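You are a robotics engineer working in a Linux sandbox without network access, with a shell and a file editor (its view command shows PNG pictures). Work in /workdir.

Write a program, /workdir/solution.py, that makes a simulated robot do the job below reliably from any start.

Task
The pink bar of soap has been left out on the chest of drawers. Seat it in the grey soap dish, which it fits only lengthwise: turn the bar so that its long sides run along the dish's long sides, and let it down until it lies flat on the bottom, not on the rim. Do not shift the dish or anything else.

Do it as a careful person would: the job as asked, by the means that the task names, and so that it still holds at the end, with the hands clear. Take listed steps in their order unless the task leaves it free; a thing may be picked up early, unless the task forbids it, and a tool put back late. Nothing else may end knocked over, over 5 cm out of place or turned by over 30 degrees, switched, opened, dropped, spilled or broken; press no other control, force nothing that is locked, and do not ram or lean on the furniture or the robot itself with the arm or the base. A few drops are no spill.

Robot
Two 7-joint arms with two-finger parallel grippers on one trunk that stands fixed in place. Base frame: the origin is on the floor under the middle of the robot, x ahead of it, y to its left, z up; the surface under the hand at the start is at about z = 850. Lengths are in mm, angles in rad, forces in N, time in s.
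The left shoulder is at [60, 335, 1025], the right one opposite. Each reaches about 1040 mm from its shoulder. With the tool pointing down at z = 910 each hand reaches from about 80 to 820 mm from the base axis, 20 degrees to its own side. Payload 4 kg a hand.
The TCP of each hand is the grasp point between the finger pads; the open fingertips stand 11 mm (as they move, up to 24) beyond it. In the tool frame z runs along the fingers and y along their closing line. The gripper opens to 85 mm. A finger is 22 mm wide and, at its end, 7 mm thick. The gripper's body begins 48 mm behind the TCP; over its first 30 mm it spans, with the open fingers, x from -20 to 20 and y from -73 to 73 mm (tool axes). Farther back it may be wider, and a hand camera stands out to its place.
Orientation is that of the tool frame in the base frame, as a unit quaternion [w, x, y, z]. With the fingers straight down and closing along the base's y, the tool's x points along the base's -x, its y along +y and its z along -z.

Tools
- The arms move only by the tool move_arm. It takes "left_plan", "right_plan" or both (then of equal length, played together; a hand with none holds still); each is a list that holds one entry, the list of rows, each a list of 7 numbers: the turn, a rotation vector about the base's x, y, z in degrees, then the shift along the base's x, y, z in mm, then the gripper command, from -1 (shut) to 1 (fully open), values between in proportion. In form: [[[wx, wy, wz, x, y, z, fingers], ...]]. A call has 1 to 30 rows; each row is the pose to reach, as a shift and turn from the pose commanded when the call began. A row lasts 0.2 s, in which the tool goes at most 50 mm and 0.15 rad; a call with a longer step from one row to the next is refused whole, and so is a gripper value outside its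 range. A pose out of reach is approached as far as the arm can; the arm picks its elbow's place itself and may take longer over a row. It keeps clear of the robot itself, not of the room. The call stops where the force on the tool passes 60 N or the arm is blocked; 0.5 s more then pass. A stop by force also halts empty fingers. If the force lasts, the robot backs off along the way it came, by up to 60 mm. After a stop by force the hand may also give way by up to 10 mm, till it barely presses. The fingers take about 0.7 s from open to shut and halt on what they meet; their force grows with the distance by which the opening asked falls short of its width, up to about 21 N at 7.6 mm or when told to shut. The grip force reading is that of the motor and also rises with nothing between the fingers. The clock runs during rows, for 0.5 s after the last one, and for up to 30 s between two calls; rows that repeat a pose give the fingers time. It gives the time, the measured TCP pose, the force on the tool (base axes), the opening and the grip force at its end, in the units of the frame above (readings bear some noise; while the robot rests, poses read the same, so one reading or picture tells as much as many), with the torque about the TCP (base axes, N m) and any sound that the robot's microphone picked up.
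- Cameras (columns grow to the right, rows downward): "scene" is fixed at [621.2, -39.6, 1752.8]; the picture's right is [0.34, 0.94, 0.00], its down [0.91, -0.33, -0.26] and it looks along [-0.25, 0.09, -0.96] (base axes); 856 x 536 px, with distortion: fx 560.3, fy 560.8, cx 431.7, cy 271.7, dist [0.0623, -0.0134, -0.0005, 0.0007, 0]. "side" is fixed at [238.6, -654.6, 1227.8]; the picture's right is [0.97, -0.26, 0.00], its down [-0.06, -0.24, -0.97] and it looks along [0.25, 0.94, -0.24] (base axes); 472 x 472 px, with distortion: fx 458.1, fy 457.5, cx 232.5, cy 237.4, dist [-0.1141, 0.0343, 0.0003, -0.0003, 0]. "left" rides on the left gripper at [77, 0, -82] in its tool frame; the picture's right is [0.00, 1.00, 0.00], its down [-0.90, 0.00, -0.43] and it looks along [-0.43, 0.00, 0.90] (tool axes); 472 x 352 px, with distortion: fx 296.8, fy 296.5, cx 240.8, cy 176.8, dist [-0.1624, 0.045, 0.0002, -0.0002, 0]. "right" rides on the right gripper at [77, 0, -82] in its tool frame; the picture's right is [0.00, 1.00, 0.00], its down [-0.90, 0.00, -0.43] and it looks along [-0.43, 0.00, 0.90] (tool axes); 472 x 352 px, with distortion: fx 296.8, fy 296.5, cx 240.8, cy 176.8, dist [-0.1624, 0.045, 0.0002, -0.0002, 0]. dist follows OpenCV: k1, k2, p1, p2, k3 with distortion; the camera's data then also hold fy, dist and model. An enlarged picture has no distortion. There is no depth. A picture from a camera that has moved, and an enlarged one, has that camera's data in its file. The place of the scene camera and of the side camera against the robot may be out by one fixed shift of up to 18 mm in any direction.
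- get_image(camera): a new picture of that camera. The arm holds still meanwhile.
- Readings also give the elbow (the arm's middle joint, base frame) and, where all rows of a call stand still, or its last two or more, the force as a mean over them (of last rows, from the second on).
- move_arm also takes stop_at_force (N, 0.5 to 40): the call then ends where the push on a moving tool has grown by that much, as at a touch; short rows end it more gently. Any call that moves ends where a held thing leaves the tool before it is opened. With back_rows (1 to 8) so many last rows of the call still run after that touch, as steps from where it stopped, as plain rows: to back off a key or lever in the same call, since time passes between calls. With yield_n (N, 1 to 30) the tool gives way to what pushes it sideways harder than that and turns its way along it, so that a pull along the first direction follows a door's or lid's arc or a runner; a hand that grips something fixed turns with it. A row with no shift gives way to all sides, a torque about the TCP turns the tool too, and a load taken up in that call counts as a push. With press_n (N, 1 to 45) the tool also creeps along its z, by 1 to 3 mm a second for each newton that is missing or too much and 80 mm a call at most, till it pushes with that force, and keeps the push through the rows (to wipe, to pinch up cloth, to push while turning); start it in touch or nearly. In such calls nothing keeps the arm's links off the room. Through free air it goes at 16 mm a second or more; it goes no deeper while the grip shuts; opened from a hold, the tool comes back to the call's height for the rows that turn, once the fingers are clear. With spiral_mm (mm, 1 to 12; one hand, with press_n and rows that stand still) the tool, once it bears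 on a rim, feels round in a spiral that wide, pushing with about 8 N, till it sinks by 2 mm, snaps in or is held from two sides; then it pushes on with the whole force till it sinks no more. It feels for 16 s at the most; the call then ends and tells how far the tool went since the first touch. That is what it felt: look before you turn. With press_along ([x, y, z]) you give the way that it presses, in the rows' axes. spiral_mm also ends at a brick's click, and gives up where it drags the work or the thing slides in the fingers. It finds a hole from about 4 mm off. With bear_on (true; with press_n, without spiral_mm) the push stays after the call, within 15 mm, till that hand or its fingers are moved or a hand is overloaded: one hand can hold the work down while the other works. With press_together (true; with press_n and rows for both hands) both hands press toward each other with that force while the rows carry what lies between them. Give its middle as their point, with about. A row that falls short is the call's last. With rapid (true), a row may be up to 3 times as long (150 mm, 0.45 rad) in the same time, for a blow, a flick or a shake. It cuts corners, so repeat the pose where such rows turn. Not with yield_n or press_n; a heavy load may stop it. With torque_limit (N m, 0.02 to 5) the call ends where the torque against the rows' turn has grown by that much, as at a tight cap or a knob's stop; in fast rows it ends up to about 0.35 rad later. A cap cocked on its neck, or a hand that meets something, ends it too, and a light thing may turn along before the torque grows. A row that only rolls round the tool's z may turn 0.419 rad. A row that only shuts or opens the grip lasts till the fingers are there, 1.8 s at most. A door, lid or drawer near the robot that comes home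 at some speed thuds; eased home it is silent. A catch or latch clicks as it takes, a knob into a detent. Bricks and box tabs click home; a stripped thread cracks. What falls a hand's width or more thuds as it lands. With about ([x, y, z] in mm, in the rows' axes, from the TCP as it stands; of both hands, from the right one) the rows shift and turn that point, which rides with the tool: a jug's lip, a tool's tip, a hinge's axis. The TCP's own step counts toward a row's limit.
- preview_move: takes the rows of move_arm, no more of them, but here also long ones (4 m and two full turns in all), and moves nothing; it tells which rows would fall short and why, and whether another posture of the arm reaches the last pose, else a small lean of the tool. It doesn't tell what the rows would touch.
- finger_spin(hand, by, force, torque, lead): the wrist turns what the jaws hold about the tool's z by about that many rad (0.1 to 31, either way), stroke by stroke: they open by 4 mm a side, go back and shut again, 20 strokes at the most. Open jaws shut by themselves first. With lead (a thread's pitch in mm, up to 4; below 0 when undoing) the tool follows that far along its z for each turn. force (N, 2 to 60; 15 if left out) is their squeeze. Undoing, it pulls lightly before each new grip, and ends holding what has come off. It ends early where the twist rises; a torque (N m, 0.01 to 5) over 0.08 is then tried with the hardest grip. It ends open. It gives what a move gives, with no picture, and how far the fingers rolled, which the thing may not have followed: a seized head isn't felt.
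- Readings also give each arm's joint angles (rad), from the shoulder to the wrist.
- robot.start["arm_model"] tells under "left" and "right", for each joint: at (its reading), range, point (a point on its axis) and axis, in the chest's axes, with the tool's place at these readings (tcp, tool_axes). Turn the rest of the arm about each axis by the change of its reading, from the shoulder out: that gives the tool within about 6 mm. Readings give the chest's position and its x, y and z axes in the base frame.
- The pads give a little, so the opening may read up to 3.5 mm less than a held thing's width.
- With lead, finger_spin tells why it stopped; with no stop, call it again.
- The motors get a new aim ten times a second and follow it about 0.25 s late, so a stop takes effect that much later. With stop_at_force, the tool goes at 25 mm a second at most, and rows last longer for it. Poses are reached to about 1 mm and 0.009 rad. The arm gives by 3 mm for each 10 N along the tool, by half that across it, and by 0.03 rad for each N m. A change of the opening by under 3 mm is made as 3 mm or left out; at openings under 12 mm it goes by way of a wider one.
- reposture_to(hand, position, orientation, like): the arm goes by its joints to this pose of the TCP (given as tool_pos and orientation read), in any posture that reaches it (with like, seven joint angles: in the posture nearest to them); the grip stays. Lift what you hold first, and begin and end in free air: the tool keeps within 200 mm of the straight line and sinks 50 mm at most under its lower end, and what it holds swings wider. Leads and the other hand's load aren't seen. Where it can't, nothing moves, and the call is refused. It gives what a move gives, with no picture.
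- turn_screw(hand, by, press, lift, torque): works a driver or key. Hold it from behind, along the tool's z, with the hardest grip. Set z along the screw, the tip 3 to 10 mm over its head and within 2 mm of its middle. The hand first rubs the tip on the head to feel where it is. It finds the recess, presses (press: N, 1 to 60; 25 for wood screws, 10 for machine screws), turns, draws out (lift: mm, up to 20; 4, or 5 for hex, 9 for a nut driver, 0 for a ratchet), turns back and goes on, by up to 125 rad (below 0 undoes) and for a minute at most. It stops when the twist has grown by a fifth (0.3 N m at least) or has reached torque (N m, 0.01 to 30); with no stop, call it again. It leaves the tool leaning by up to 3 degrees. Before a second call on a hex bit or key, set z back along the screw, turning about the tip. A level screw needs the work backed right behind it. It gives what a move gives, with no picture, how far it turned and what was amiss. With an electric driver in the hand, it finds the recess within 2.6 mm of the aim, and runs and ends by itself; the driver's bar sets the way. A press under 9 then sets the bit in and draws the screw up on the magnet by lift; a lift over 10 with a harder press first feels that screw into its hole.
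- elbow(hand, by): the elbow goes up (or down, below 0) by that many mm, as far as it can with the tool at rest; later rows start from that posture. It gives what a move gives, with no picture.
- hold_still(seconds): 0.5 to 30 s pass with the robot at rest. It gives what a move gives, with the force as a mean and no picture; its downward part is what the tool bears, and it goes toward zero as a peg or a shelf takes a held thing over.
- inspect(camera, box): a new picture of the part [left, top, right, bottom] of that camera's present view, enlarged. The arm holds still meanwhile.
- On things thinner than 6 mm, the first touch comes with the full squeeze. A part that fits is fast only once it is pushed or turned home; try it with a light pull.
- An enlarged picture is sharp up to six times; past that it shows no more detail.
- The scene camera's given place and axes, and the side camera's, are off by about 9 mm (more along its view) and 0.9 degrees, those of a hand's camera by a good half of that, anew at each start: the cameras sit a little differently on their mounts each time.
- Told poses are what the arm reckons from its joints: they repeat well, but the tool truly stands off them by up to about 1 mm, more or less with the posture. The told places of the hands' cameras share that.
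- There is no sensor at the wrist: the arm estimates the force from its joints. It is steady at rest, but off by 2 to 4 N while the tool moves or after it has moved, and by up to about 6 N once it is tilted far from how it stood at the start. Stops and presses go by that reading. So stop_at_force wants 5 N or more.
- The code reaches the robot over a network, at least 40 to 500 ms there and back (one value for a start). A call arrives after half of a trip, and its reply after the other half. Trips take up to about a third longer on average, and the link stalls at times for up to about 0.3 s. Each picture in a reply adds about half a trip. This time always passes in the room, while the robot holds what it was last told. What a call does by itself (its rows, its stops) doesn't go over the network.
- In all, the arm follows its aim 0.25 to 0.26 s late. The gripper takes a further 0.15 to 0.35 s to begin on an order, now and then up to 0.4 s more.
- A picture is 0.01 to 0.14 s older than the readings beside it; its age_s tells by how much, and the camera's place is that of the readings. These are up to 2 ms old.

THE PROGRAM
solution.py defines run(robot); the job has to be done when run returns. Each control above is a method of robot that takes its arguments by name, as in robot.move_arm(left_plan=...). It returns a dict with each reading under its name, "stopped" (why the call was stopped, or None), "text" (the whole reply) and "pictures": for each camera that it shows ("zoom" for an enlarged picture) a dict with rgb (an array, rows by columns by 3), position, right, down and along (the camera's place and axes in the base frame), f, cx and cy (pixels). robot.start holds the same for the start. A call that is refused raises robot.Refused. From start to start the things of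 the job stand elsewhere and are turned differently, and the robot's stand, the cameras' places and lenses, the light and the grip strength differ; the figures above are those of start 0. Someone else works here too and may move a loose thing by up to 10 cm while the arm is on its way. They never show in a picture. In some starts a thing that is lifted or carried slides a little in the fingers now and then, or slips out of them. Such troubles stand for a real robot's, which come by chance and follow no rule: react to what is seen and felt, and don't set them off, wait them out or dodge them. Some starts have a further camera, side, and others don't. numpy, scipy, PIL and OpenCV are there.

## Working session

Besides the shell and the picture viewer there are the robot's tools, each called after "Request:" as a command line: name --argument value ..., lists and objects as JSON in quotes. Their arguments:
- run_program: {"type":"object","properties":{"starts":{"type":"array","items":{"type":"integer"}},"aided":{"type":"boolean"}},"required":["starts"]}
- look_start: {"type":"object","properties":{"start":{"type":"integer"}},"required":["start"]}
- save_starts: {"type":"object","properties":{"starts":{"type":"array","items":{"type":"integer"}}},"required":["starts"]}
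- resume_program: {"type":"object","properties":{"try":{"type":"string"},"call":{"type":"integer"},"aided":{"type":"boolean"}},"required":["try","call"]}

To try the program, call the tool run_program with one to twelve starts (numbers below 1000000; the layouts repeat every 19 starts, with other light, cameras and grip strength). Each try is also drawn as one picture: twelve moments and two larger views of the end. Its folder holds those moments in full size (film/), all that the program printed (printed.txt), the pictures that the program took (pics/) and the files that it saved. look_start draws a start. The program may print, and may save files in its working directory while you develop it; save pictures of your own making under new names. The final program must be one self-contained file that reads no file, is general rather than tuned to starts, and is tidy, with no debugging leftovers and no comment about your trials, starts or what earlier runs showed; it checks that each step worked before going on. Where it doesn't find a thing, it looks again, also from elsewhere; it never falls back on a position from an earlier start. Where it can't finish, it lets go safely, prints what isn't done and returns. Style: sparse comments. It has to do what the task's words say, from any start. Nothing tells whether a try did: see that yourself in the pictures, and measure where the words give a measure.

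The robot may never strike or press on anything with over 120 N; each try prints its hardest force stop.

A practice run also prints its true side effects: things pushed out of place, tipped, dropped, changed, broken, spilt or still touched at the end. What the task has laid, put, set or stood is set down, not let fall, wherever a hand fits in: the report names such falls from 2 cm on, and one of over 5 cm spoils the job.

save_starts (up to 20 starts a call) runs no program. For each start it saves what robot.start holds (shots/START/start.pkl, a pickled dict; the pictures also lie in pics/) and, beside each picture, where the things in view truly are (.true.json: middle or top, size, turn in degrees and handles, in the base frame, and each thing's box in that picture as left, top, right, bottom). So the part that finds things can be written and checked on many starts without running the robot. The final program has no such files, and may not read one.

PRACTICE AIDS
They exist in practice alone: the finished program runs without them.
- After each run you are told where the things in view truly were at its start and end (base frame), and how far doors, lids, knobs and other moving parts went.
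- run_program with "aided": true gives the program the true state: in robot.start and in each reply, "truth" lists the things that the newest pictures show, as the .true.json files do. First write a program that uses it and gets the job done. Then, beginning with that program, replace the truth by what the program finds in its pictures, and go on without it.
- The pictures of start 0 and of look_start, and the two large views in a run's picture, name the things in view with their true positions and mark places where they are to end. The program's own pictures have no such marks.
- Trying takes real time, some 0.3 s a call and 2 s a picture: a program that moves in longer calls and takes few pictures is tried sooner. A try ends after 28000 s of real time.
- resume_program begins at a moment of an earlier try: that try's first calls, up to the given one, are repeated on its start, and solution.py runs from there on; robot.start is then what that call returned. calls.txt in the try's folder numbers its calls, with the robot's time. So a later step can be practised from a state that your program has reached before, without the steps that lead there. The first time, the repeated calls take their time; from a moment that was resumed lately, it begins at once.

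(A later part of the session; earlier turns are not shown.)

Request:
run_program --starts '[0,1,2,3,5,7]' --aided true

```text
start 0: the program ran to its end; ended at 106 s after 71 calls; force stops 0; side effects: none; picture: runs/012_start0/film.png
truly, at the start (base frame, mm): bar of soap middle [411.0, 73.0, 865.0], turned -3.0 degrees; soap dish middle [670.0, 33.0, 862.0], turned -91.0 degrees; mini oven temperature dial middle [383.0, 158.0, 1042.0], turned to -0.0 degrees (shut 0.0, open 270.0); mini oven door middle [397.0, 379.0, 993.0], turned to -0.0 degrees (shut 0.0, open 88.0); mini oven timer dial middle [383.0, 158.0, 944.0], turned to 0.0 degrees (shut 0.0, open 270.0); polymer clay bear middle [451.0, -106.0, 857.0], turned -100.0 degrees; small baking tin middle [450.0, -71.0, 857.0], turned 90.0 degrees; polymer clay heart middle [449.0, -36.0, 857.0], turned -100.0 degrees; dial middle [650.0, -201.0, 898.0], turned to 0.0 degrees (shut 0.0, open 355.0); kitchen timer middle [650.0, -201.0, 867.0], turned -90.0 degrees; mini oven plug middle [838.0, -50.0, 1050.0], turned -90.0 degrees; top chest drawer middle [510.0, 150.0, 721.0], slid to 0.0 (shut 0.0, open 393.0)
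truly, at the end (base frame, mm): bar of soap middle [672.0, 34.0, 874.0], turned 88.0 degrees; soap dish middle [669.0, 33.0, 862.0], turned -91.0 degrees; mini oven plug middle [838.0, -50.0, 1050.0], turned -90.0 degrees; mini oven door middle [397.0, 379.0, 993.0], turned to -0.0 degrees (shut 0.0, open 88.0); dial middle [650.0, -201.0, 898.0], turned to 0.0 degrees (shut 0.0, open 355.0); mini oven cord middle [793.0, 22.0, 890.0]; kitchen timer middle [650.0, -201.0, 867.0], turned -90.0 degrees; mini oven temperature dial middle [383.0, 158.0, 1042.0], turned to -0.0 degrees (shut 0.0, open 270.0); polymer clay heart middle [449.0, -36.0, 857.0], turned -100.0 degrees; polymer clay bear middle [451.0, -107.0, 857.0], turned -100.0 degrees; small baking tin middle [450.0, -72.0, 857.0], turned 90.0 degrees; mini oven timer dial middle [383.0, 158.0, 944.0], turned to 0.0 degrees (shut 0.0, open 270.0)
truly, parts that move: mini oven temperature dial turns from 0 (shut) to 270 (open) degrees: -0 at the start, -0 to -0 on the way, -0 at the end; mini oven door turns from 0 (shut) to 88 (open) degrees: -0 at the start, -0 to -0 on the way, -0 at the end; mini oven timer dial turns from 0 (shut) to 270 (open) degrees: 0 at the start, 0 to 0 on the way, 0 at the end; dial turns from 0 (shut) to 355 (open) degrees: 0 at the start, 0 to 0 on the way, 0 at the end; top chest drawer slides from 0 (shut) to 393 (open) mm: 0 at the start, 0 to 0 on the way, 0 at the end; second chest drawer slides from 0 (shut) to 393 (open) mm: 0 at the start, 0 to 0 on the way, 0 at the end
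  slide t44 w 38.1 [422  56 865] y18 t11 [670  33 862] y-91 t0
  pick t75 w 54.3 [422  57 903] y18 t11 [670  33 862] y-91 t0
  seat t93 w 59.6 [672  34 874] y88 t0 [669  33 862] y-91 t0
The bar of soap lies flat in the dish.
cpu 11

start 1: the program ran to its end; ended at 62 s after 46 calls; force stops 0; side effects: none; picture: runs/012_start1/film.png
truly, at the start (base frame, mm): bar of soap middle [376.0, 55.0, 865.0], turned 75.0 degrees; soap dish middle [557.0, 0.0, 862.0], turned 143.0 degrees; mini oven temperature dial middle [383.0, 158.0, 1042.0], turned to -0.0 degrees (shut 0.0, open 270.0); mini oven timer dial middle [383.0, 158.0, 944.0], turned to 0.0 degrees (shut 0.0, open 270.0); mini oven door middle [397.0, 379.0, 993.0], turned to -0.0 degrees (shut 0.0, open 88.0); polymer clay heart middle [379.0, -65.0, 857.0], turned -100.0 degrees; polymer clay bear middle [381.0, -135.0, 857.0], turned -100.0 degrees; small baking tin middle [380.0, -100.0, 857.0], turned 90.0 degrees; dial middle [580.0, -230.0, 898.0], turned to 0.0 degrees (shut 0.0, open 355.0); kitchen timer middle [580.0, -230.0, 867.0], turned -90.0 degrees; top chest drawer middle [510.0, 150.0, 721.0], slid to 0.0 (shut 0.0, open 393.0)
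truly, at the end (base frame, mm): bar of soap middle [560.0, -2.0, 874.0], turned 143.0 degrees; soap dish middle [557.0, 0.0, 862.0], turned 143.0 degrees; mini oven door middle [397.0, 379.0, 993.0], turned to -0.0 degrees (shut 0.0, open 88.0); dial middle [580.0, -230.0, 898.0], turned to 0.0 degrees (shut 0.0, open 355.0); mini oven temperature dial middle [383.0, 158.0, 1042.0], turned to -0.0 degrees (shut 0.0, open 270.0); kitchen timer middle [580.0, -230.0, 867.0], turned -90.0 degrees; polymer clay heart middle [379.0, -65.0, 857.0], turned -100.0 degrees; polymer clay bear middle [381.0, -135.0, 857.0], turned -100.0 degrees; small baking tin middle [380.0, -100.0, 857.0], turned 90.0 degrees; mini oven timer dial middle [383.0, 158.0, 944.0], turned to 0.0 degrees (shut 0.0, open 270.0); mini oven cord middle [793.0, 22.0, 890.0]
truly, parts that move: mini oven temperature dial turns from 0 (shut) to 270 (open) degrees: -0 at the start, -0 to -0 on the way, -0 at the end; mini oven timer dial turns from 0 (shut) to 270 (open) degrees: 0 at the start, 0 to 0 on the way, 0 at the end; mini oven door turns from 0 (shut) to 88 (open) degrees: -0 at the start, -0 to -0 on the way, -0 at the end; dial turns from 0 (shut) to 355 (open) degrees: 0 at the start, 0 to 0 on the way, 0 at the end; top chest drawer slides from 0 (shut) to 393 (open) mm: 0 at the start, 0 to 0 on the way, 0 at the end; second chest drawer slides from 0 (shut) to 393 (open) mm: 0 at the start, 0 to 0 on the way, 0 at the end
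  pick t31 w 54.0 [376  55 902] y74 t1 [557   0 862] y143 t0
  seat t47 w 59.9 [560  -2 874] y143 t0 [557   0 862] y143 t0
The bar of soap lies flat in the dish.
cpu 6

start 2: the program ran to its end; ended at 65 s after 49 calls; force stops 0; side effects: none; picture: runs/012_start2/film.png
truly, at the start (base frame, mm): bar of soap middle [477.0, 73.0, 865.0], turned -100.0 degrees; soap dish middle [641.0, -68.0, 862.0], turned 154.0 degrees; mini oven temperature dial middle [383.0, 158.0, 1042.0], turned to -0.0 degrees (shut 0.0, open 270.0); mini oven timer dial middle [383.0, 158.0, 944.0], turned to 0.0 degrees (shut 0.0, open 270.0); mini oven door middle [397.0, 379.0, 993.0], turned to -0.0 degrees (shut 0.0, open 88.0); polymer clay bear middle [483.0, -135.0, 857.0], turned -100.0 degrees; small baking tin middle [482.0, -100.0, 857.0], turned 90.0 degrees; polymer clay heart middle [481.0, -65.0, 857.0], turned -100.0 degrees
truly, at the end (base frame, mm): bar of soap middle [641.0, -65.0, 874.0], turned 152.0 degrees; soap dish middle [641.0, -68.0, 862.0], turned 154.0 degrees; mini oven plug middle [838.0, -50.0, 1050.0], turned -90.0 degrees; dial middle [682.0, -230.0, 898.0], turned to 0.0 degrees (shut 0.0, open 355.0); mini oven door middle [397.0, 379.0, 993.0], turned to -0.0 degrees (shut 0.0, open 88.0); kitchen timer middle [682.0, -230.0, 867.0], turned -90.0 degrees; mini oven temperature dial middle [383.0, 158.0, 1042.0], turned to -0.0 degrees (shut 0.0, open 270.0); polymer clay bear middle [483.0, -135.0, 857.0], turned -100.0 degrees; small baking tin middle [482.0, -100.0, 857.0], turned 90.0 degrees; polymer clay heart middle [481.0, -65.0, 857.0], turned -100.0 degrees; mini oven cord middle [793.0, 22.0, 890.0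]; mini oven timer dial middle [383.0, 158.0, 944.0], turned to 0.0 degrees (shut 0.0, open 270.0)
truly, parts that move: mini oven temperature dial turns from 0 (shut) to 270 (open) degrees: -0 at the start, -0 to -0 on the way, -0 at the end; mini oven timer dial turns from 0 (shut) to 270 (open) degrees: 0 at the start, 0 to 0 on the way, 0 at the end; mini oven door turns from 0 (shut) to 88 (open) degrees: -0 at the start, -0 to -0 on the way, -0 at the end; dial turns from 0 (shut) to 355 (open) degrees: 0 at the start, 0 to 0 on the way, 0 at the end; top chest drawer slides from 0 (shut) to 393 (open) mm: 0 at the start, 0 to 0 on the way, 0 at the end; second chest drawer slides from 0 (shut) to 393 (open) mm: 0 at the start, 0 to 0 on the way, 0 at the end
  pick t27 w 53.2 [477  73 903] y-100 t0 [641 -68 862] y154 t0
  seat t49 w 59.6 [641 -65 874] y152 t0 [641 -68 862] y154 t0
The bar of soap lies flat in the dish.
cpu 7

start 3: the program ran to its end; ended at 118 s after 90 calls; force stops 0; side effects: none; picture: runs/012_start3/film.png
truly, at the start (base frame, mm): bar of soap middle [605.0, 115.0, 865.0], turned -74.0 degrees; soap dish middle [753.0, -148.0, 862.0], turned 149.0 degrees; mini oven temperature dial middle [383.0, 209.0, 1042.0], turned to -0.0 degrees (shut 0.0, open 270.0); mini oven timer dial middle [383.0, 209.0, 944.0], turned to 0.0 degrees (shut 0.0, open 270.0); polymer clay bear middle [421.0, -85.0, 857.0], turned -100.0 degrees; small baking tin middle [420.0, -50.0, 857.0], turned 90.0 degrees; mini oven door middle [397.0, 429.0, 993.0], turned to -0.0 degrees (shut 0.0, open 88.0); dial middle [620.0, -180.0, 898.0], turned to 0.0 degrees (shut 0.0, open 355.0); polymer clay heart middle [419.0, -15.0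, 857.0], turned -100.0 degrees; kitchen timer middle [620.0, -180.0, 867.0], turned -90.0 degrees; mini oven plug middle [838.0, 0.0, 1050.0], turned -90.0 degrees; top chest drawer middle [510.0, 200.0, 721.0], slid to 0.0 (shut 0.0, open 393.0)
truly, at the end (base frame, mm): bar of soap middle [753.0, -147.0, 874.0], turned 149.0 degrees; soap dish middle [753.0, -148.0, 862.0], turned 149.0 degrees; dial middle [620.0, -180.0, 898.0], turned to 0.0 degrees (shut 0.0, open 355.0); mini oven door middle [397.0, 429.0, 993.0], turned to -0.0 degrees (shut 0.0, open 88.0); mini oven temperature dial middle [383.0, 209.0, 1042.0], turned to -0.0 degrees (shut 0.0, open 270.0); mini oven plug middle [838.0, 0.0, 1050.0], turned -88.0 degrees; kitchen timer middle [620.0, -180.0, 867.0], turned -90.0 degrees; mini oven timer dial middle [383.0, 209.0, 944.0], turned to 0.0 degrees (shut 0.0, open 270.0); plug middle [779.0, -500.0, 873.0], turned -90.0 degrees; mini oven cord middle [793.0, 73.0, 890.0]; polymer clay bear middle [421.0, -85.0, 857.0], turned -100.0 degrees
truly, parts that move: mini oven temperature dial turns from 0 (shut) to 270 (open) degrees: -0 at the start, -0 to -0 on the way, -0 at the end; mini oven timer dial turns from 0 (shut) to 270 (open) degrees: 0 at the start, 0 to 0 on the way, 0 at the end; mini oven door turns from 0 (shut) to 88 (open) degrees: -0 at the start, -0 to -0 on the way, -0 at the end; dial turns from 0 (shut) to 355 (open) degrees: 0 at the start, 0 to 0 on the way, 0 at the end; top chest drawer slides from 0 (shut) to 393 (open) mm: 0 at the start, 0 to 0 on the way, 0 at the end; second chest drawer slides from 0 (shut) to 393 (open) mm: 0 at the start, 0 to 0 on the way, 0 at the end
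  pick t32 w 53.5 [605 115 902] y-74 t0 [ 753 -148  862] y149 t0
  seat t48 w 53.5 [ 752 -144  904] y147 t12 [ 753 -148  862] y149 t0
Setback: the dish is no longer where it was.
  let_go t61 w 60.5 [777  43 867] y-172 t7 [ 753 -148  862] y149 t0
  pick t87 w 54.0 [777  43 901] y-172 t8 [ 753 -148  862] y149 t0
  seat t103 w 60.5 [ 753 -147  874] y149 t0 [ 753 -148  862] y149 t0
The bar of soap lies flat in the dish.
cpu 14

start 5: the program ran to its end; ended at 159 s after 138 calls; force stops 0; side effects: none; picture: runs/012_start5/film.png
truly, at the start (base frame, mm): bar of soap middle [657.0, 64.0, 865.0], turned -36.0 degrees; soap dish middle [798.0, -62.0, 862.0], turned 101.0 degrees; mini oven temperature dial middle [583.0, 159.0, 1042.0], turned to -0.0 degrees (shut 0.0, open 270.0); mini oven timer dial middle [583.0, 159.0, 944.0], turned to 0.0 degrees (shut 0.0, open 270.0); mini oven door middle [597.0, 379.0, 993.0], turned to -0.0 degrees (shut 0.0, open 88.0); polymer clay bear middle [615.0, -135.0, 857.0], turned -100.0 degrees; small baking tin middle [614.0, -100.0, 857.0], turned 90.0 degrees; polymer clay heart middle [613.0, -65.0, 857.0], turned -100.0 degrees
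truly, at the end (base frame, mm): bar of soap middle [737.0, 68.0, 865.0], turned -33.0 degrees; soap dish middle [798.0, -62.0, 862.0], turned 101.0 degrees; mini oven temperature dial middle [583.0, 159.0, 1042.0], turned to -0.0 degrees (shut 0.0, open 270.0); polymer clay heart middle [613.0, -65.0, 857.0], turned -100.0 degrees; small baking tin middle [614.0, -100.0, 857.0], turned 90.0 degrees; polymer clay bear middle [615.0, -135.0, 857.0], turned -100.0 degrees; mini oven timer dial middle [583.0, 159.0, 944.0], turned to 0.0 degrees (shut 0.0, open 270.0); dial middle [814.0, -230.0, 898.0], turned to 0.0 degrees (shut 0.0, open 355.0); mini oven plug middle [1038.0, -50.0, 1050.0], turned -90.0 degrees; kitchen timer middle [814.0, -230.0, 867.0], turned -90.0 degrees; mini oven cord middle [993.0, 22.0, 890.0]; mini oven door middle [597.0, 379.0, 993.0], turned to -0.0 degrees (shut 0.0, open 88.0)
truly, parts that move: mini oven temperature dial turns from 0 (shut) to 270 (open) degrees: -0 at the start, -0 to -0 on the way, -0 at the end; mini oven timer dial turns from 0 (shut) to 270 (open) degrees: 0 at the start, 0 to 0 on the way, 0 at the end; mini oven door turns from 0 (shut) to 88 (open) degrees: -0 at the start, -0 to -0 on the way, -0 at the end; dial turns from 0 (shut) to 355 (open) degrees: 0 at the start, 0 to 0 on the way, 0 at the end; top chest drawer slides from 0 (shut) to 393 (open) mm: 0 at the start, 0 to 0 on the way, 0 at the end; second chest drawer slides from 0 (shut) to 393 (open) mm: 0 at the start, 0 to 0 on the way, 0 at the end
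  slide t30 w 38.4 [737  68 865] y-33 t0 [798 -62 862] y101 t0
Setback: the bar was moved.
  let_go t33 w 38.4 [737  68 865] y-33 t0 [798 -62 862] y101 t0
  slide t46 w 38.4 [737  68 865] y-33 t0 [798 -62 862] y101 t0
Setback: the hand does not fit at the bar.
  let_go t46 w 38.4 [737  68 865] y-33 t0 [798 -62 862] y101 t0
  slide t60 w 38.4 [737  68 865] y-33 t0 [798 -62 862] y101 t0
Setback: the hand does not fit at the bar.
  let_go t60 w 38.4 [737  68 865] y-33 t0 [798 -62 862] y101 t0
  slide t74 w 38.4 [737  68 865] y-33 t0 [798 -62 862] y101 t0
Setback: the hand does not fit at the bar.
  let_go t74 w 38.4 [737  68 865] y-33 t0 [798 -62 862] y101 t0
  slide t88 w 38.4 [737  68 865] y-33 t0 [798 -62 862] y101 t0
Setback: the hand does not fit at the bar.
  let_go t88 w 38.4 [737  68 865] y-33 t0 [798 -62 862] y101 t0
  slide t102 w 38.4 [737  68 865] y-33 t0 [798 -62 862] y101 t0
Setback: the hand does not fit at the bar.
  let_go t102 w 38.4 [737  68 865] y-33 t0 [798 -62 862] y101 t0
  slide t116 w 38.4 [737  68 865] y-33 t0 [798 -62 862] y101 t0
Setback: the hand does not fit at the bar.
  let_go t116 w 38.4 [737  68 865] y-33 t0 [798 -62 862] y101 t0
  slide t129 w 38.4 [737  68 865] y-33 t0 [798 -62 862] y101 t0
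Setback: the hand does not fit at the bar.
  let_go t129 w 38.4 [737  68 865] y-33 t0 [798 -62 862] y101 t0
  slide t144 w 38.4 [737  68 865] y-33 t0 [798 -62 862] y101 t0
Setback: the hand does not fit at the bar.
  let_go t144 w 38.4 [737  68 865] y-33 t0 [798 -62 862] y101 t0
  slide t157 w 38.4 [737  68 865] y-33 t0 [798 -62 862] y101 t0
Setback: the hand does not fit at the bar.
  let_go t157 w 38.4 [737  68 865] y-33 t0 [798 -62 862] y101 t0
Not done: the bar of soap was not seen lying flat in the dish.
cpu 43

start 7: the program ran to its end; ended at 115 s after 75 calls; force stops 0; side effects: none; picture: runs/012_start7/film.png
truly, at the start (base frame, mm): bar of soap middle [561.0, 178.0, 865.0], turned -20.0 degrees; soap dish middle [555.0, 44.0, 862.0], turned 106.0 degrees; mini oven temperature dial middle [383.0, 259.0, 1042.0], turned to -0.0 degrees (shut 0.0, open 270.0); mini oven timer dial middle [383.0, 259.0, 944.0], turned to 0.0 degrees (shut 0.0, open 270.0); mini oven door middle [397.0, 479.0, 993.0], turned to -0.0 degrees (shut 0.0, open 88.0); dial middle [589.0, -130.0, 898.0], turned to 0.0 degrees (shut 0.0, open 355.0); polymer clay bear middle [390.0, -35.0, 857.0], turned -100.0 degrees; small baking tin middle [389.0, 0.0, 857.0], turned 90.0 degrees; polymer clay heart middle [388.0, 35.0, 857.0], turned -100.0 degrees; kitchen timer middle [589.0, -130.0, 867.0], turned -90.0 degrees; top chest drawer middle [510.0, 250.0, 721.0], slid to 0.0 (shut 0.0, open 393.0); mini oven cord middle [793.0, 122.0, 890.0]
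truly, at the end (base frame, mm): bar of soap middle [553.0, 45.0, 874.0], turned -75.0 degrees; soap dish middle [552.0, 43.0, 862.0], turned 106.0 degrees; mini oven temperature dial middle [383.0, 259.0, 1042.0], turned to -0.0 degrees (shut 0.0, open 270.0); dial middle [589.0, -130.0, 898.0], turned to 0.0 degrees (shut 0.0, open 355.0); mini oven door middle [397.0, 479.0, 993.0], turned to -0.0 degrees (shut 0.0, open 88.0); kitchen timer middle [589.0, -130.0, 867.0], turned -90.0 degrees; polymer clay bear middle [390.0, -35.0, 857.0], turned -100.0 degrees; mini oven timer dial middle [383.0, 259.0, 944.0], turned to 0.0 degrees (shut 0.0, open 270.0); small baking tin middle [389.0, 0.0, 857.0], turned 90.0 degrees; polymer clay heart middle [388.0, 35.0, 857.0], turned -100.0 degrees; mini oven cord middle [793.0, 122.0, 890.0]
truly, parts that move: mini oven temperature dial turns from 0 (shut) to 270 (open) degrees: -0 at the start, -0 to -0 on the way, -0 at the end; mini oven timer dial turns from 0 (shut) to 270 (open) degrees: 0 at the start, 0 to 0 on the way, 0 at the end; mini oven door turns from 0 (shut) to 88 (open) degrees: -0 at the start, -0 to -0 on the way, -0 at the end; dial turns from 0 (shut) to 355 (open) degrees: 0 at the start, 0 to 0 on the way, 0 at the end; top chest drawer slides from 0 (shut) to 393 (open) mm: 0 at the start, 0 to 0 on the way, 0 at the end; second chest drawer slides from 0 (shut) to 393 (open) mm: 0 at the start, 0 to 0 on the way, 0 at the end
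  slide t45 w 38.1 [579 163 865] y-18 t11 [555  44 862] y106 t0
  pick t82 w 54.7 [580 164 902] y-18 t12 [555  44 862] y106 t0
  seat t100 w 60.0 [553  45 874] y-75 t0 [552  43 862] y106 t0
The bar of soap lies flat in the dish.
cpu 12
```

```bash
cd /workdir; ls; ls dev; wc -l dev/*.py; cat dev/build.sh; cat dev/a_head.py
```

```text
__pycache__
dev
pics
runs
shots
solution.py
start0
a_head.py
b_see.py
build.sh
c_room.py
cam.py
ch.py
col.py
d_arm.py
e1.py
e2.py
e3.py
e4.py
e_plan.py
f_job.py
learn.py
learn2.py
learn3.py
learn4.py
lib.py
m.png
mont.py
mounts.pkl
mounts2.pkl
p0.py
right.png
scene_0.png
scene_1.png
scene_2.png
show.py
sub.py
t_bel.py
t_coarse.py
t_oven.py
t_oven2.py
t_plan.py
tab.py
x_orbit.py
x_prev.py
z_dev.py
  157 dev/a_head.py
  201 dev/b_see.py
   68 dev/c_room.py
   16 dev/cam.py
   10 dev/ch.py
   27 dev/col.py
  109 dev/d_arm.py
   23 dev/e1.py
   33 dev/e2.py
   39 dev/e3.py
   30 dev/e4.py
  115 dev/e_plan.py
  317 dev/f_job.py
   53 dev/learn.py
   49 dev/learn2.py
   59 dev/learn3.py
   73 dev/learn4.py
   33 dev/lib.py
   14 dev/mont.py
   74 dev/p0.py
   10 dev/show.py
    4 dev/sub.py
   23 dev/t_bel.py
   13 dev/t_coarse.py
   27 dev/t_oven.py
   15 dev/t_oven2.py
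   24 dev/t_plan.py
   13 dev/tab.py
   18 dev/x_orbit.py
   10 dev/x_prev.py
   65 dev/z_dev.py
 1722 total
#!/bin/bash
# build.sh            -> final solution.py ;  build.sh VERBOSE CHEAT [experiment.py] -> with harness
cd /workdir/dev
cat a_head.py b_see.py c_room.py d_arm.py e_plan.py f_job.py > ../solution.py
if [ -n "$1" ]; then cat z_dev.py >> ../solution.py; echo "VERBOSE, CHEAT_OVEN = $1, $2" >> ../solution.py; [ -n "$3" ] && cat $3 >> ../solution.py; fi
python3 -m py_compile ../solution.py
"""Seat the pink bar of soap lengthwise in the grey soap dish.

Lengths are in mm and angles in rad, in the robot's base frame. A pose is (place, rotation matrix).
"""
import contextlib
import functools
import itertools

import cv2
import numpy as np
from scipy.ndimage import binary_fill_holes, distance_transform_edt, gaussian_filter1d
from scipy.spatial.transform import Rotation

DEG = np.pi / 180
UP = np.array([0.0, 0.0, 1.0])
DOWN = np.diag([-1.0, 1.0, -1.0])
TOP = 850.0
RIM, RIBS = TOP + 24, TOP + 9
OVEN_DEPTH, OVEN_WIDTH, OVEN_FOOT, OVEN_TOP = 330.0, 430.0, TOP + 15, TOP + 255
REST_ROLL = -5.3  # degrees: the bar's domed face rests on a flat to one side of its middle
CAMERA_PLACE = np.array([77.0, 0.0, -82.0])
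CAMERA_AXIS = np.array([-0.43, 0.0, 0.903])


class Setback(Exception):
    """A step did not work out: look again and plan anew."""


# ---------------------------------------------------------------- geometry

def rot(v):
    return Rotation.from_rotvec(v).as_matrix()


def rotvec(R):
    return Rotation.from_matrix(R).as_rotvec()


def yawed(angle):
    return rot(np.multiply.outer(angle, UP))


def unit(v):
    return v / np.maximum(np.linalg.norm(v, axis=-1, keepdims=True), 1e-9)


def swing(a, b):
    """Rotation vector of the shortest turn from direction a to direction b."""
    a, b = unit(a), unit(b)
    return unit(np.cross(a, b)) * np.arccos(np.clip(np.sum(a * b, -1, keepdims=True), -1, 1))


def lean_and_yaw(R):
    lean = swing(UP, R[:, 2])
    flat = rot(-lean) @ R
    return lean, np.arctan2(flat[1, 0], flat[0, 0])


def level(R):
    return yawed(np.arctan2(R[1, 0], R[0, 0]))


def roll_of(R):
    return np.arcsin(R[2, 1]) / DEG


def about(axis, degrees):
    return rot(np.multiply.outer(degrees * DEG, np.eye(3)[axis]))


def wrap(angle, period=2 * np.pi):
    return (angle + period / 2) % period - period / 2


def placed(points, pose):
    return points @ np.swapaxes(pose[1], -1, -2) + pose[0][..., None, :]


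def compose(a, b):
    return a[0] + (a[1] @ b[0][..., None])[..., 0], a[1] @ b[1]


def inverse(pose):
    back = np.swapaxes(pose[1], -1, -2)
    return -(back @ pose[0][..., None])[..., 0], back


def nudged(pose, change):
    return pose[0] + change[:3], rot(change[3:]) @ pose[1]


def box_distance(points, half, radius=0.0):
    """Signed distance from a rounded box about the origin."""
    q = abs(points) - half + radius
    return np.linalg.norm(np.maximum(q, 0), axis=-1) + np.minimum(q.max(-1), 0) - radius


# ---------------------------------------------------------------- shapes

def mirrored(points, axes):
    for axis in axes:
        points = np.vstack([points, points * (1 - 2 * np.eye(3)[axis])])
    return points


def soap_points():
    t = np.linspace(0.03, np.pi / 2 - 0.03, 12)
    r = (np.cos(t) ** 3.05 + np.sin(t) ** 3.05) ** (-1 / 3.05)
    sections = [(0, 28.22, 15.0), (16, 27.83, 15.0), (27, 27.1, 15.0), (32.1, 25.5, 14.8), (36.1, 22.4, 14.0),
                (39.1, 18.5, 12.8), (41.6, 13.4, 11.1), (43.1, 8.6, 8.5), (43.6, 6.2, 7.4)]
    quarter = [np.c_[np.full(len(t), x), b * r * np.cos(t), c * r * np.sin(t)] for x, b, c in sections]
    return mirrored(np.vstack(quarter), (0, 1, 2))


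def dish_points():
    t = np.linspace(0, np.pi / 2, 10)
    levels = [(62.05, 44.5, 25, 11.7), (62.05, 44.5, 25, 10.9), (51.9, 33.7, 29, -12)]
    quarter = [np.c_[a - r + r * np.cos(t), b - r + r * np.sin(t), np.full(len(t), z)] for a, b, r, z in levels]
    return mirrored(np.vstack(quarter), (0, 1))


class Thing:
    """A convex outline with a tint: log(R/G) and log(B/G), less those of the wood."""

    def __init__(self, name, slot, points, corner, tint, contrast):
        self.name, self.slot, self.points, self.corner = name, slot, points, corner
        self.tint, self.contrast = np.array(tint), np.array(contrast, np.float32)
        self.half = points.max(0)


SOAP = Thing('bar of soap', slice(6, 12), soap_points(), 22, (0.17, 0.35), (1, 1))
DISH = Thing('soap dish', slice(12, 18), dish_points(), 25, (-0.18, 0.25), (-1, 1))


def fingertip(width):
    """How far the fingertips stand beyond the TCP at this opening."""
    return np.sqrt(57.5 ** 2 - (width / 2 - 5.5) ** 2) - 33


def finger_points(width):
    """Points round the finger on the tool's +y side, from the pad's tip up to the knuckle."""
    inner, tip = width / 2, fingertip(width)
    profile = [(8, 0, 0), (8, 7, 0), (11, 0, 3), (11, 7, 3), (7, 13.5, 6), (7.5, 16, 11), (9, 19, 17),
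               (11, 0, 38), (11, 23, 25), (14, 32, 44), (19, 14, 48)]
    points = [(x, inner + out, tip - back) for x, out, back in profile] + [(15, 61 + width / 7, -65)]
    return mirrored(np.array(points), (0,))


def hand_spheres(width):
    """The hand as rows of (x, y, z, radius) in the tool frame; radius 0 marks the fingers."""
    fingers = np.pad(mirrored(finger_points(width), (1,)), ((0, 0), (0, 1)))
    wrist = [(0, 0, -z, 41) for z in range(100, 260, 15)] + [(0, 0, -265, 52), (0, 0, -310, 66)]
    plug_box = [(-58, y, z, 6) for y in (-13, 13) for z in (-80, -108)]
    cameras = [(82, 0, -92, 23)] + [(72, y, -145, 20) for y in (-30, 0, 30)]
    return np.vstack([fingers, wrist, plug_box, cameras])
```

```bash
cd /workdir; cat dev/b_see.py
```

```text
# ---------------------------------------------------------------- seeing

CELL = 2.0
CORNER = np.array([150.0, -500.0])
GRID = np.dstack(np.meshgrid(np.arange(CORNER[0], 1000, CELL), np.arange(CORNER[1], 600, CELL), indexing='ij'))


class View:
    """A picture with its camera. The mount is the camera's error, shared by all of its pictures."""

    def __init__(self, picture, mount, hidden=()):
        self.mount = mount
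        self.axes = np.array([picture['right'], picture['down'], picture['along']], float)
        self.position = np.array(picture['position'], float)
        self.focal = np.array([picture['f'], picture.get('fy', picture['f'])])
        self.centre = np.array([picture['cx'], picture['cy']])
        self.dist = picture.get('dist', np.zeros(5))
        rgb = np.asarray(picture['rgb'], np.float32)
        self.size = np.array(rgb.shape[1::-1])
        self.logs = np.log(rgb + 12)
        smooth = np.log(cv2.GaussianBlur(rgb, (0, 0), 0.8) + 3)
        tint = smooth[..., [0, 2]] - smooth[..., 1:2]
        self.tint = tint - self.wood_tint(tint[::3, ::3].reshape(-1, 2))
        self.hidden = hidden

    @staticmethod
    def wood_tint(tints):
        wood = np.array([0.28, -0.32], np.float32)
        for radius in (0.15, 0.12, 0.09, 0.09, 0.09):
            near = tints[np.linalg.norm(tints - wood, axis=1) < radius]
            if len(near) > 200:
                wood = near.mean(0)
        return wood

    def eye(self):
        return self.position + self.mount[:3] @ self.axes

    def project(self, points, change=0.0):
        mount = self.mount + change
        p = (points - self.position - mount[:3] @ self.axes) @ (rot(mount[3:]) @ self.axes).T
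        x, y = (p[..., k] / np.maximum(p[..., 2], 1.0) for k in (0, 1))
        k1, k2, p1, p2, k3 = self.dist
        r2 = np.minimum(x * x + y * y, 2.0)
        k = 1 + r2 * (k1 + r2 * (k2 + r2 * k3))
        bent = np.stack([x * k + 2 * p1 * x * y + p2 * r2, y * k + 2 * p2 * x * y + p1 * r2], -1)
        return np.clip(bent * self.focal + self.centre, -1e4, 1e4)

    def scale(self, point):
        return self.focal[0] / max((point - self.eye()) @ self.axes[2], 1.0)

    @staticmethod
    def sample(image, uv):
        return cv2.remap(image, uv.astype(np.float32), None, cv2.INTER_LINEAR, borderMode=cv2.BORDER_REPLICATE)

    def shows(self, uv):
        """Which of these pixels lie in the picture and not behind the fingers or what they hold."""
        mask = np.full(self.size[::-1], 255, np.uint8)
        for points in self.hidden:
            hull = cv2.convexHull(self.project(points).astype(np.int32))
            cv2.fillConvexPoly(mask, hull, 0)
            cv2.polylines(mask, [hull], True, 0, int(5 * self.scale(points[0])) + 1)
        inside = ((uv > 3) & (uv < self.size - 4)).all(-1)
        u, v = np.moveaxis(np.clip(uv, 0, self.size - 1).astype(int), -1, 0)
        return inside & (mask[v, u] > 0)

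    def plan_view(self, image, z):
        """The image laid on the grid at height z, and where it is seen."""
        uv = self.project(np.dstack([GRID, np.full(GRID.shape[:2], z)]))
        return self.sample(image, uv), self.shows(uv)

    def likeness(self, tint, spread=0.15):
        return 1 / (1 + (np.linalg.norm(self.tint - np.float32(tint), axis=-1) / spread) ** 6)


def candidates(view, thing, near=None):
    """The three level poses at which the thing's footprint best matches its tint, with their scores."""
    like = view.likeness(thing.tint, 0.2)
    if thing is DISH:
        like = np.maximum(like, 0.6 * view.likeness(SOAP.tint, 0.2))
    like, seen = view.plan_view(like, TOP + 18)
    signed = ((2 * like - 1) * seen).astype(np.float32)
    span = np.arange(-42, 43) * CELL
    offsets = np.dstack(np.meshgrid(span, span, indexing='ij'))
    yaws = np.arange(0, 180, 10) * DEG
    scores = []
    for yaw in yaws:
        d = box_distance(offsets @ yawed(yaw)[:2, :2], thing.half[:2], thing.corner)
        inside, ring = (d < -1) & (d > -20), (d > 3) & (d < 13)
        scores.append(cv2.filter2D(signed, -1, inside / inside.sum() - ring / ring.sum()))
    score, turn = np.max(scores, 0), np.argmax(scores, 0)
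    if near is not None:
        score[np.linalg.norm(GRID - near[:2], axis=-1) > 140] = 0
    found = []
    while len(found) < 3 and score.max() > 0.45:
        best = np.unravel_index(score.argmax(), score.shape)
        found.append(((np.r_[GRID[best], TOP + round(thing.half[2])], yawed(yaws[turn[best]])), score[best]))
        score[np.linalg.norm(GRID - GRID[best], axis=-1) < 30] = 0
    return found


def outline(view, thing, pose, count=90):
    """Evenly spaced points of the thing's silhouette, in its own frame, and their normals in the picture."""
    uv = view.project(placed(thing.points, pose))
    loop = cv2.convexHull(uv.astype(np.float32), returnPoints=False)[:, 0]
    loop = np.r_[loop, loop[0]]
    sides = np.diff(uv[loop], axis=0)
    length = np.r_[0, np.cumsum(np.linalg.norm(sides, axis=1))]
    at = (np.arange(count) + 0.5) / count * length[-1]
    points = np.stack([np.interp(at, length, column) for column in thing.points[loop].T], 1)
    return points, unit(sides[np.clip(np.searchsorted(length, at) - 1, 0, None)][:, ::-1] * [1, -1])


def edges(view, thing, uv, normals, span):
    """Along each normal: the sharpest step near to where the thing's tint ends, and whether there is one."""
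    t = np.arange(-span - 8, span + 8, 0.5)
    lines = uv[:, None] + normals[:, None] * t[:, None]
    along = (normals[:, ::-1] * [-1, 1])[:, None]
    image = np.dstack([view.tint @ thing.contrast, view.logs])
    profiles = np.mean([view.sample(image, lines + k * along) for k in range(-2, 3)], 0)
    drop = -10 * gaussian_filter1d(profiles[..., 0], 4, axis=1, order=1) * (abs(t) < span + 2) * view.shows(lines)
    slope = gaussian_filter1d(profiles[..., 1:], 1.5, axis=1, order=1)
    sharp = np.linalg.norm(slope - 0.7 * slope.mean(-1, keepdims=True), axis=-1)
    window = np.exp(-0.5 * ((t - t[drop.argmax(1), None] - 0.5) / 2) ** 2)
    peak = np.clip((sharp * window).argmax(1), 1, len(t) - 2)
    before, top, after = (sharp[np.arange(len(uv)), peak + k] for k in (-1, 0, 1))
    fine = np.clip(0.5 * (before - after) / np.minimum(before - 2 * top + after, -1e-6), -1, 1)
    return uv + normals * (t[peak] + 0.5 * fine)[:, None], drop.max(1) > 0.08


def fit_outline(view, thing, pose, covariance, spans):
    """Robust Kalman update of (mount, soap, dish) from the thing's silhouette.

    Returns the change, the new covariance, and the shares of the outline that are in sight and that fit.
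    """
    prior = np.linalg.inv(covariance)
    change = np.zeros(18)
    scale = view.scale(pose[0])
    for span in spans:
        points, normals = outline(view, thing, nudged(pose, change[thing.slot]))

        def pixels(x):
            return view.project(placed(points, nudged(pose, x[thing.slot])), x[:6])

        visible = view.shows(pixels(change))
        found, strong = edges(view, thing, pixels(change), normals, span * scale)
        for _ in range(3):
            miss = [np.sum((pixels(change + step) - found) * normals, 1) / scale
                    for step in np.vstack([np.zeros(18), 1e-4 * np.eye(18)])]
            jacobian = (np.array(miss[1:]) - miss[0]) / 1e-4
            weight = visible * strong / (1 + (miss[0] / (0.35 * span)) ** 2) ** 2 / (0.3 * span + 0.1) ** 2
            information = prior + (jacobian * weight) @ jacobian.T
            change = change - np.linalg.solve(information, prior @ change + jacobian @ (weight * miss[0]))
    fitting = visible & strong & (abs(miss[0]) < max(0.9, 0.8 / scale))
    return change, np.linalg.inv(information), visible.mean(), fitting.mean()


class Belief:
    """The poses of the bar and the dish and the error of the hand camera's mount, estimated together."""

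    FLAT = np.array([20, 20, 0.4, 0.4 * DEG, 0.4 * DEG, 20 * DEG])
    RESTING = np.array([20, 20, 0.4, 6 * DEG, 0.4 * DEG, 20 * DEG])
    GRIPPED = np.array([8, 0.7, 6, 2 * DEG, 12 * DEG, 1 * DEG])
    ANYHOW = np.array([20, 20, 10, 10 * DEG, 10 * DEG, 20 * DEG])
    DRIFT = np.array([0.5, 0.5, 0.3, 0.1 * DEG, 0.1 * DEG, 0.2 * DEG])

    def __init__(self):
        self.mount = np.zeros(6)
        self.poses = {}
        self.covariance = np.diag(np.r_[2.5, 2.5, 5, [0.4 * DEG] * 3, self.FLAT, self.FLAT] ** 2)

    def forgetting(self, thing, spread, axes):
        covariance = self.covariance.copy()
        covariance[thing.slot] = covariance[:, thing.slot] = 0
        turn = np.kron(np.eye(2), axes)
        covariance[thing.slot, thing.slot] = turn @ np.diag(spread ** 2) @ turn.T
        return covariance

    def accept(self, thing, pose, change, covariance):
        self.poses[thing] = pose
        self.poses = {other: nudged(at, change[other.slot]) for other, at in self.poses.items()}
        self.mount += change[:6]
        self.covariance = covariance

    def observe(self, view, thing, guess, spread, least=0.55):
        """Fit the thing near the guess. If it is where it was before, join the two sightings."""
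        change, covariance, visible, fitting = fit_outline(
            view, thing, guess, self.forgetting(thing, spread, guess[1]), (12, 8, 5, 3, 2, 1.5))
        if fitting < max(least, 0.65 * visible):
            return False
        if thing in self.poses:
            before, now = self.poses[thing], nudged(guess, change[thing.slot])
            loose = self.covariance.copy()
            loose[thing.slot, thing.slot] += np.diag(self.DRIFT ** 2)
            if np.linalg.norm(now[0] - before[0]) < 20:
                joint = fit_outline(view, thing, before, loose, (12, 8, 5, 3, 2, 1.5))
                if joint[3] > fitting - 0.1 and joint[0] @ np.linalg.solve(loose, joint[0]) < 25:
                    guess, change, covariance = before, joint[0], joint[1]
        self.accept(thing, guess, change, covariance)
        return True
```

```bash
cd /workdir; cat dev/c_room.py dev/d_arm.py
```

```text
# ---------------------------------------------------------------- the room

def oven_side(views, least):
    """The y of the oven's side wall, from its top and bottom edges; None if they don't stand out."""
    return None


def dish_gap(points, dish, hollow=True):
    """Least distance of a group of points from the dish. Its first point decides on which side of the wall it is."""
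    z = points[..., 2]
    local = placed(points.reshape(-1, 3), inverse(dish)).reshape(points.shape)
    wall = box_distance(local[..., :2], DISH.half[:2], DISH.corner) + 0.42 * np.clip(RIM - z, 0, RIM - TOP)
    within = np.minimum(np.maximum(-wall - 2.4, z - RIM), z - RIBS)
    return np.where(hollow & (wall[..., :1] < 0), within, np.maximum(wall, z - RIM)).min(-1)


def finger_gap(pose, opening, dish):
    finger = finger_points(opening)
    return np.minimum(*(dish_gap(placed(finger * [1, side, 1], pose), dish) for side in (-1, 1)))


class Room:
    """What the hand must keep clear of: the oven, the wall behind the chest and whatever isn't bare wood."""

    LOW, TALL = TOP + 15, TOP + 58
    RED = (0.92, 0.15)

    def __init__(self, views, side, dish):
        self.side = side
        wood = bar = red = np.zeros(GRID.shape[:2], bool)
        for view in views:
            wood, bar, red = (mask | self.covered(view, *kind) for mask, kind in (
                (wood, ((0, 0), 0.16, TOP + 8)), (bar, (SOAP.tint, 0.18, TOP + 8)), (red, (self.RED, 0.4, TOP + 50))))
        beside = GRID[..., 1] < side
        self.back = GRID[(wood & beside).sum(1) * CELL > 60, 0, 0].max()
        own = box_distance((GRID - dish[0][:2]) @ dish[1][:2, :2], DISH.half[:2], DISH.corner) < 8
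        _, parts = cv2.connectedComponents((wood | bar | own).astype(np.uint8), connectivity=4)
        free = self.opened(parts == np.bincount(parts[parts > 0]).argmax(), True)
        self.low = distance_transform_edt(free | ~beside) * CELL
        self.tall = distance_transform_edt(~self.opened(red & beside, False)) * CELL - 6

    @staticmethod
    def covered(view, tint, spread, z):
        like, seen = view.plan_view(view.likeness(tint, spread), z)
        return seen & (like > 0.5)

    @staticmethod
    def opened(mask, fill):
        kind = cv2.MORPH_CLOSE if fill else cv2.MORPH_OPEN
        return cv2.morphologyEx(mask.astype(np.uint8), kind, np.ones((3, 3), np.uint8)) > 0

    def gap(self, points):
        x, y, z = np.moveaxis(points, -1, 0)
        i, j = np.moveaxis(np.clip((points[..., :2] - CORNER) / CELL + 0.5, 0, np.array(self.low.shape) - 1), -1, 0)
        cell = i.astype(int), j.astype(int)
        oven = np.maximum(self.side - y, z - OVEN_TOP) - 3
        wall = self.back - x - 35 * (z > TOP + 150)
        clutter = np.minimum(np.maximum(self.low[cell], z - self.LOW), np.maximum(self.tall[cell], z - self.TALL)) - 1
        return np.minimum(np.minimum(oven, wall), clutter)

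    def clearance(self, spheres, pose):
        return (self.gap(placed(spheres[:, :3], pose)) - spheres[:, 3]).min(-1)


def headroom(spheres, pose):
    return (placed(spheres[:, :3], pose)[..., 2] - spheres[:, 3]).min(-1) - TOP


# ---------------------------------------------------------------- the arm

SHOULDER = np.array([60.0, -335.0, 1025.0])
UPPER_ARM, FOREARM, HAND = 420.8, 314.3, 309.5


def posture(pose):
    """With the right elbow up: the wrist's distance from the shoulder, its bend and its roll."""
    across, along = pose[1][..., 1], pose[1][..., 2]
    wrist = pose[0] - HAND * along - SHOULDER
    stretch = np.linalg.norm(wrist, axis=-1, keepdims=True)
    out = wrist / stretch
    foot = (stretch ** 2 + UPPER_ARM ** 2 - FOREARM ** 2) / (2 * stretch)
    elbow = out * foot + unit(UP - out * out[..., 2:]) * np.sqrt(np.maximum(UPPER_ARM ** 2 - foot ** 2, 0))
    forearm = unit(wrist - elbow)
    hinge = np.cross(along, forearm)
    roll = np.arctan2(-np.sum(np.cross(hinge, across) * along, -1), np.sum(hinge * across, -1))
    return stretch[..., 0], np.arccos(np.clip(np.sum(forearm * along, -1), -1, 1)), roll


def comfortable(pose, reach=728):
    stretch, bend, roll = posture(pose)
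    return (stretch < reach) & (bend > 0.3) & (bend < 2.0) & (abs(roll) < 2.75)


def backed(pose, distance):
    return pose[0] - distance * pose[1][..., 2], pose[1]


def raised(pose, height):
    return pose[0] + np.multiply.outer(height, UP), pose[1]


def chosen(poses, index):
    return poses[0][index], poses[1][index]


def single(pose):
    return pose[0][None], pose[1][None]


def joined(paths):
    return np.concatenate([path[0] for path in paths]), np.concatenate([path[1] for path in paths])


def turn_between(a, b):
    return np.linalg.norm(rotvec(a[1] @ np.swapaxes(b[1], -1, -2)), axis=-1)


def close(a, b, distance, degrees):
    return np.linalg.norm(a[0] - b[0]) < distance and turn_between(a, b) < degrees * DEG


def between(a, b, upright=DOWN, long_way=False):
    """Closely spaced poses from a to b. The lean and the yaw of R @ upright change evenly."""
    (lean_a, yaw_a), (lean_b, yaw_b) = lean_and_yaw(a[1] @ upright), lean_and_yaw(b[1] @ upright)
    turn = wrap(yaw_b - yaw_a)
    turn -= long_way * np.copysign(2 * np.pi, turn)
    count = 1 + int(max(np.linalg.norm(b[0] - a[0]) / 2, (abs(turn) + np.linalg.norm(lean_b - lean_a)) / 0.01))
    s = np.arange(1, count + 1)[:, None] / count
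    turns = rot(lean_a + s * (lean_b - lean_a)) @ yawed(yaw_a + s[:, 0] * turn) @ upright.T
    return a[0] + s * (b[0] - a[0]), turns


class Arm:
    def __init__(self, robot, hand):
        self.robot, self.hand, self.state, self.opening = robot, hand, robot.start, 85.0

    @property
    def pose(self):
        w, x, y, z = self.state[f'{self.hand}_orientation']
        return np.array(self.state[f'{self.hand}_tool_pos'], float), Rotation.from_quat([x, y, z, w]).as_matrix()

    @property
    def width(self):
        return self.state[f'{self.hand}_gripper_width']

    def plan(self, path):
        place, turn = self.pose
        turns = rotvec(path[1] @ turn.T)
        for i in range(1, len(turns)):
            if np.linalg.norm(turns[i] - turns[i - 1]) > np.pi:
                turns[i] -= 2 * np.pi * unit(turns[i])
        fingers = np.full(len(turns), self.opening / 42.5 - 1)
        return {f'{self.hand}_plan': [np.c_[turns / DEG, path[0] - place, fingers].tolist()]}

    def reaches(self, path):
        rows = np.unique(np.linspace(0, len(path[0]) - 1, 31)[1:].round().astype(int))
        return 'every row is in reach' in self.robot.preview_move(**self.plan(chosen(path, rows)))['text']

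    def follow(self, path, pace, **options):
        """Run along the path at so many mm a row. Returns whether the call was stopped."""
        behind = joined([single(self.pose), chosen(path, slice(-1))])
        steps = np.maximum(np.linalg.norm(path[0] - behind[0], axis=1), 260 * turn_between(path, behind))
        rows = np.flatnonzero(np.diff(np.r_[np.floor(np.cumsum(steps / pace)), -1]))
        for part in np.array_split(rows, 1 + (len(rows) - 1) // 30):
            self.state = self.robot.move_arm(**self.plan(chosen(path, part)), **options)
            if self.state['stopped']:
                return True
        return False

    def go(self, goal, pace, **options):
        return self.follow(between(self.pose, goal), pace, **options)

    def grip(self, opening):
        self.opening = opening
        self.state = self.robot.move_arm(**self.plan(between(self.pose, self.pose)))
```

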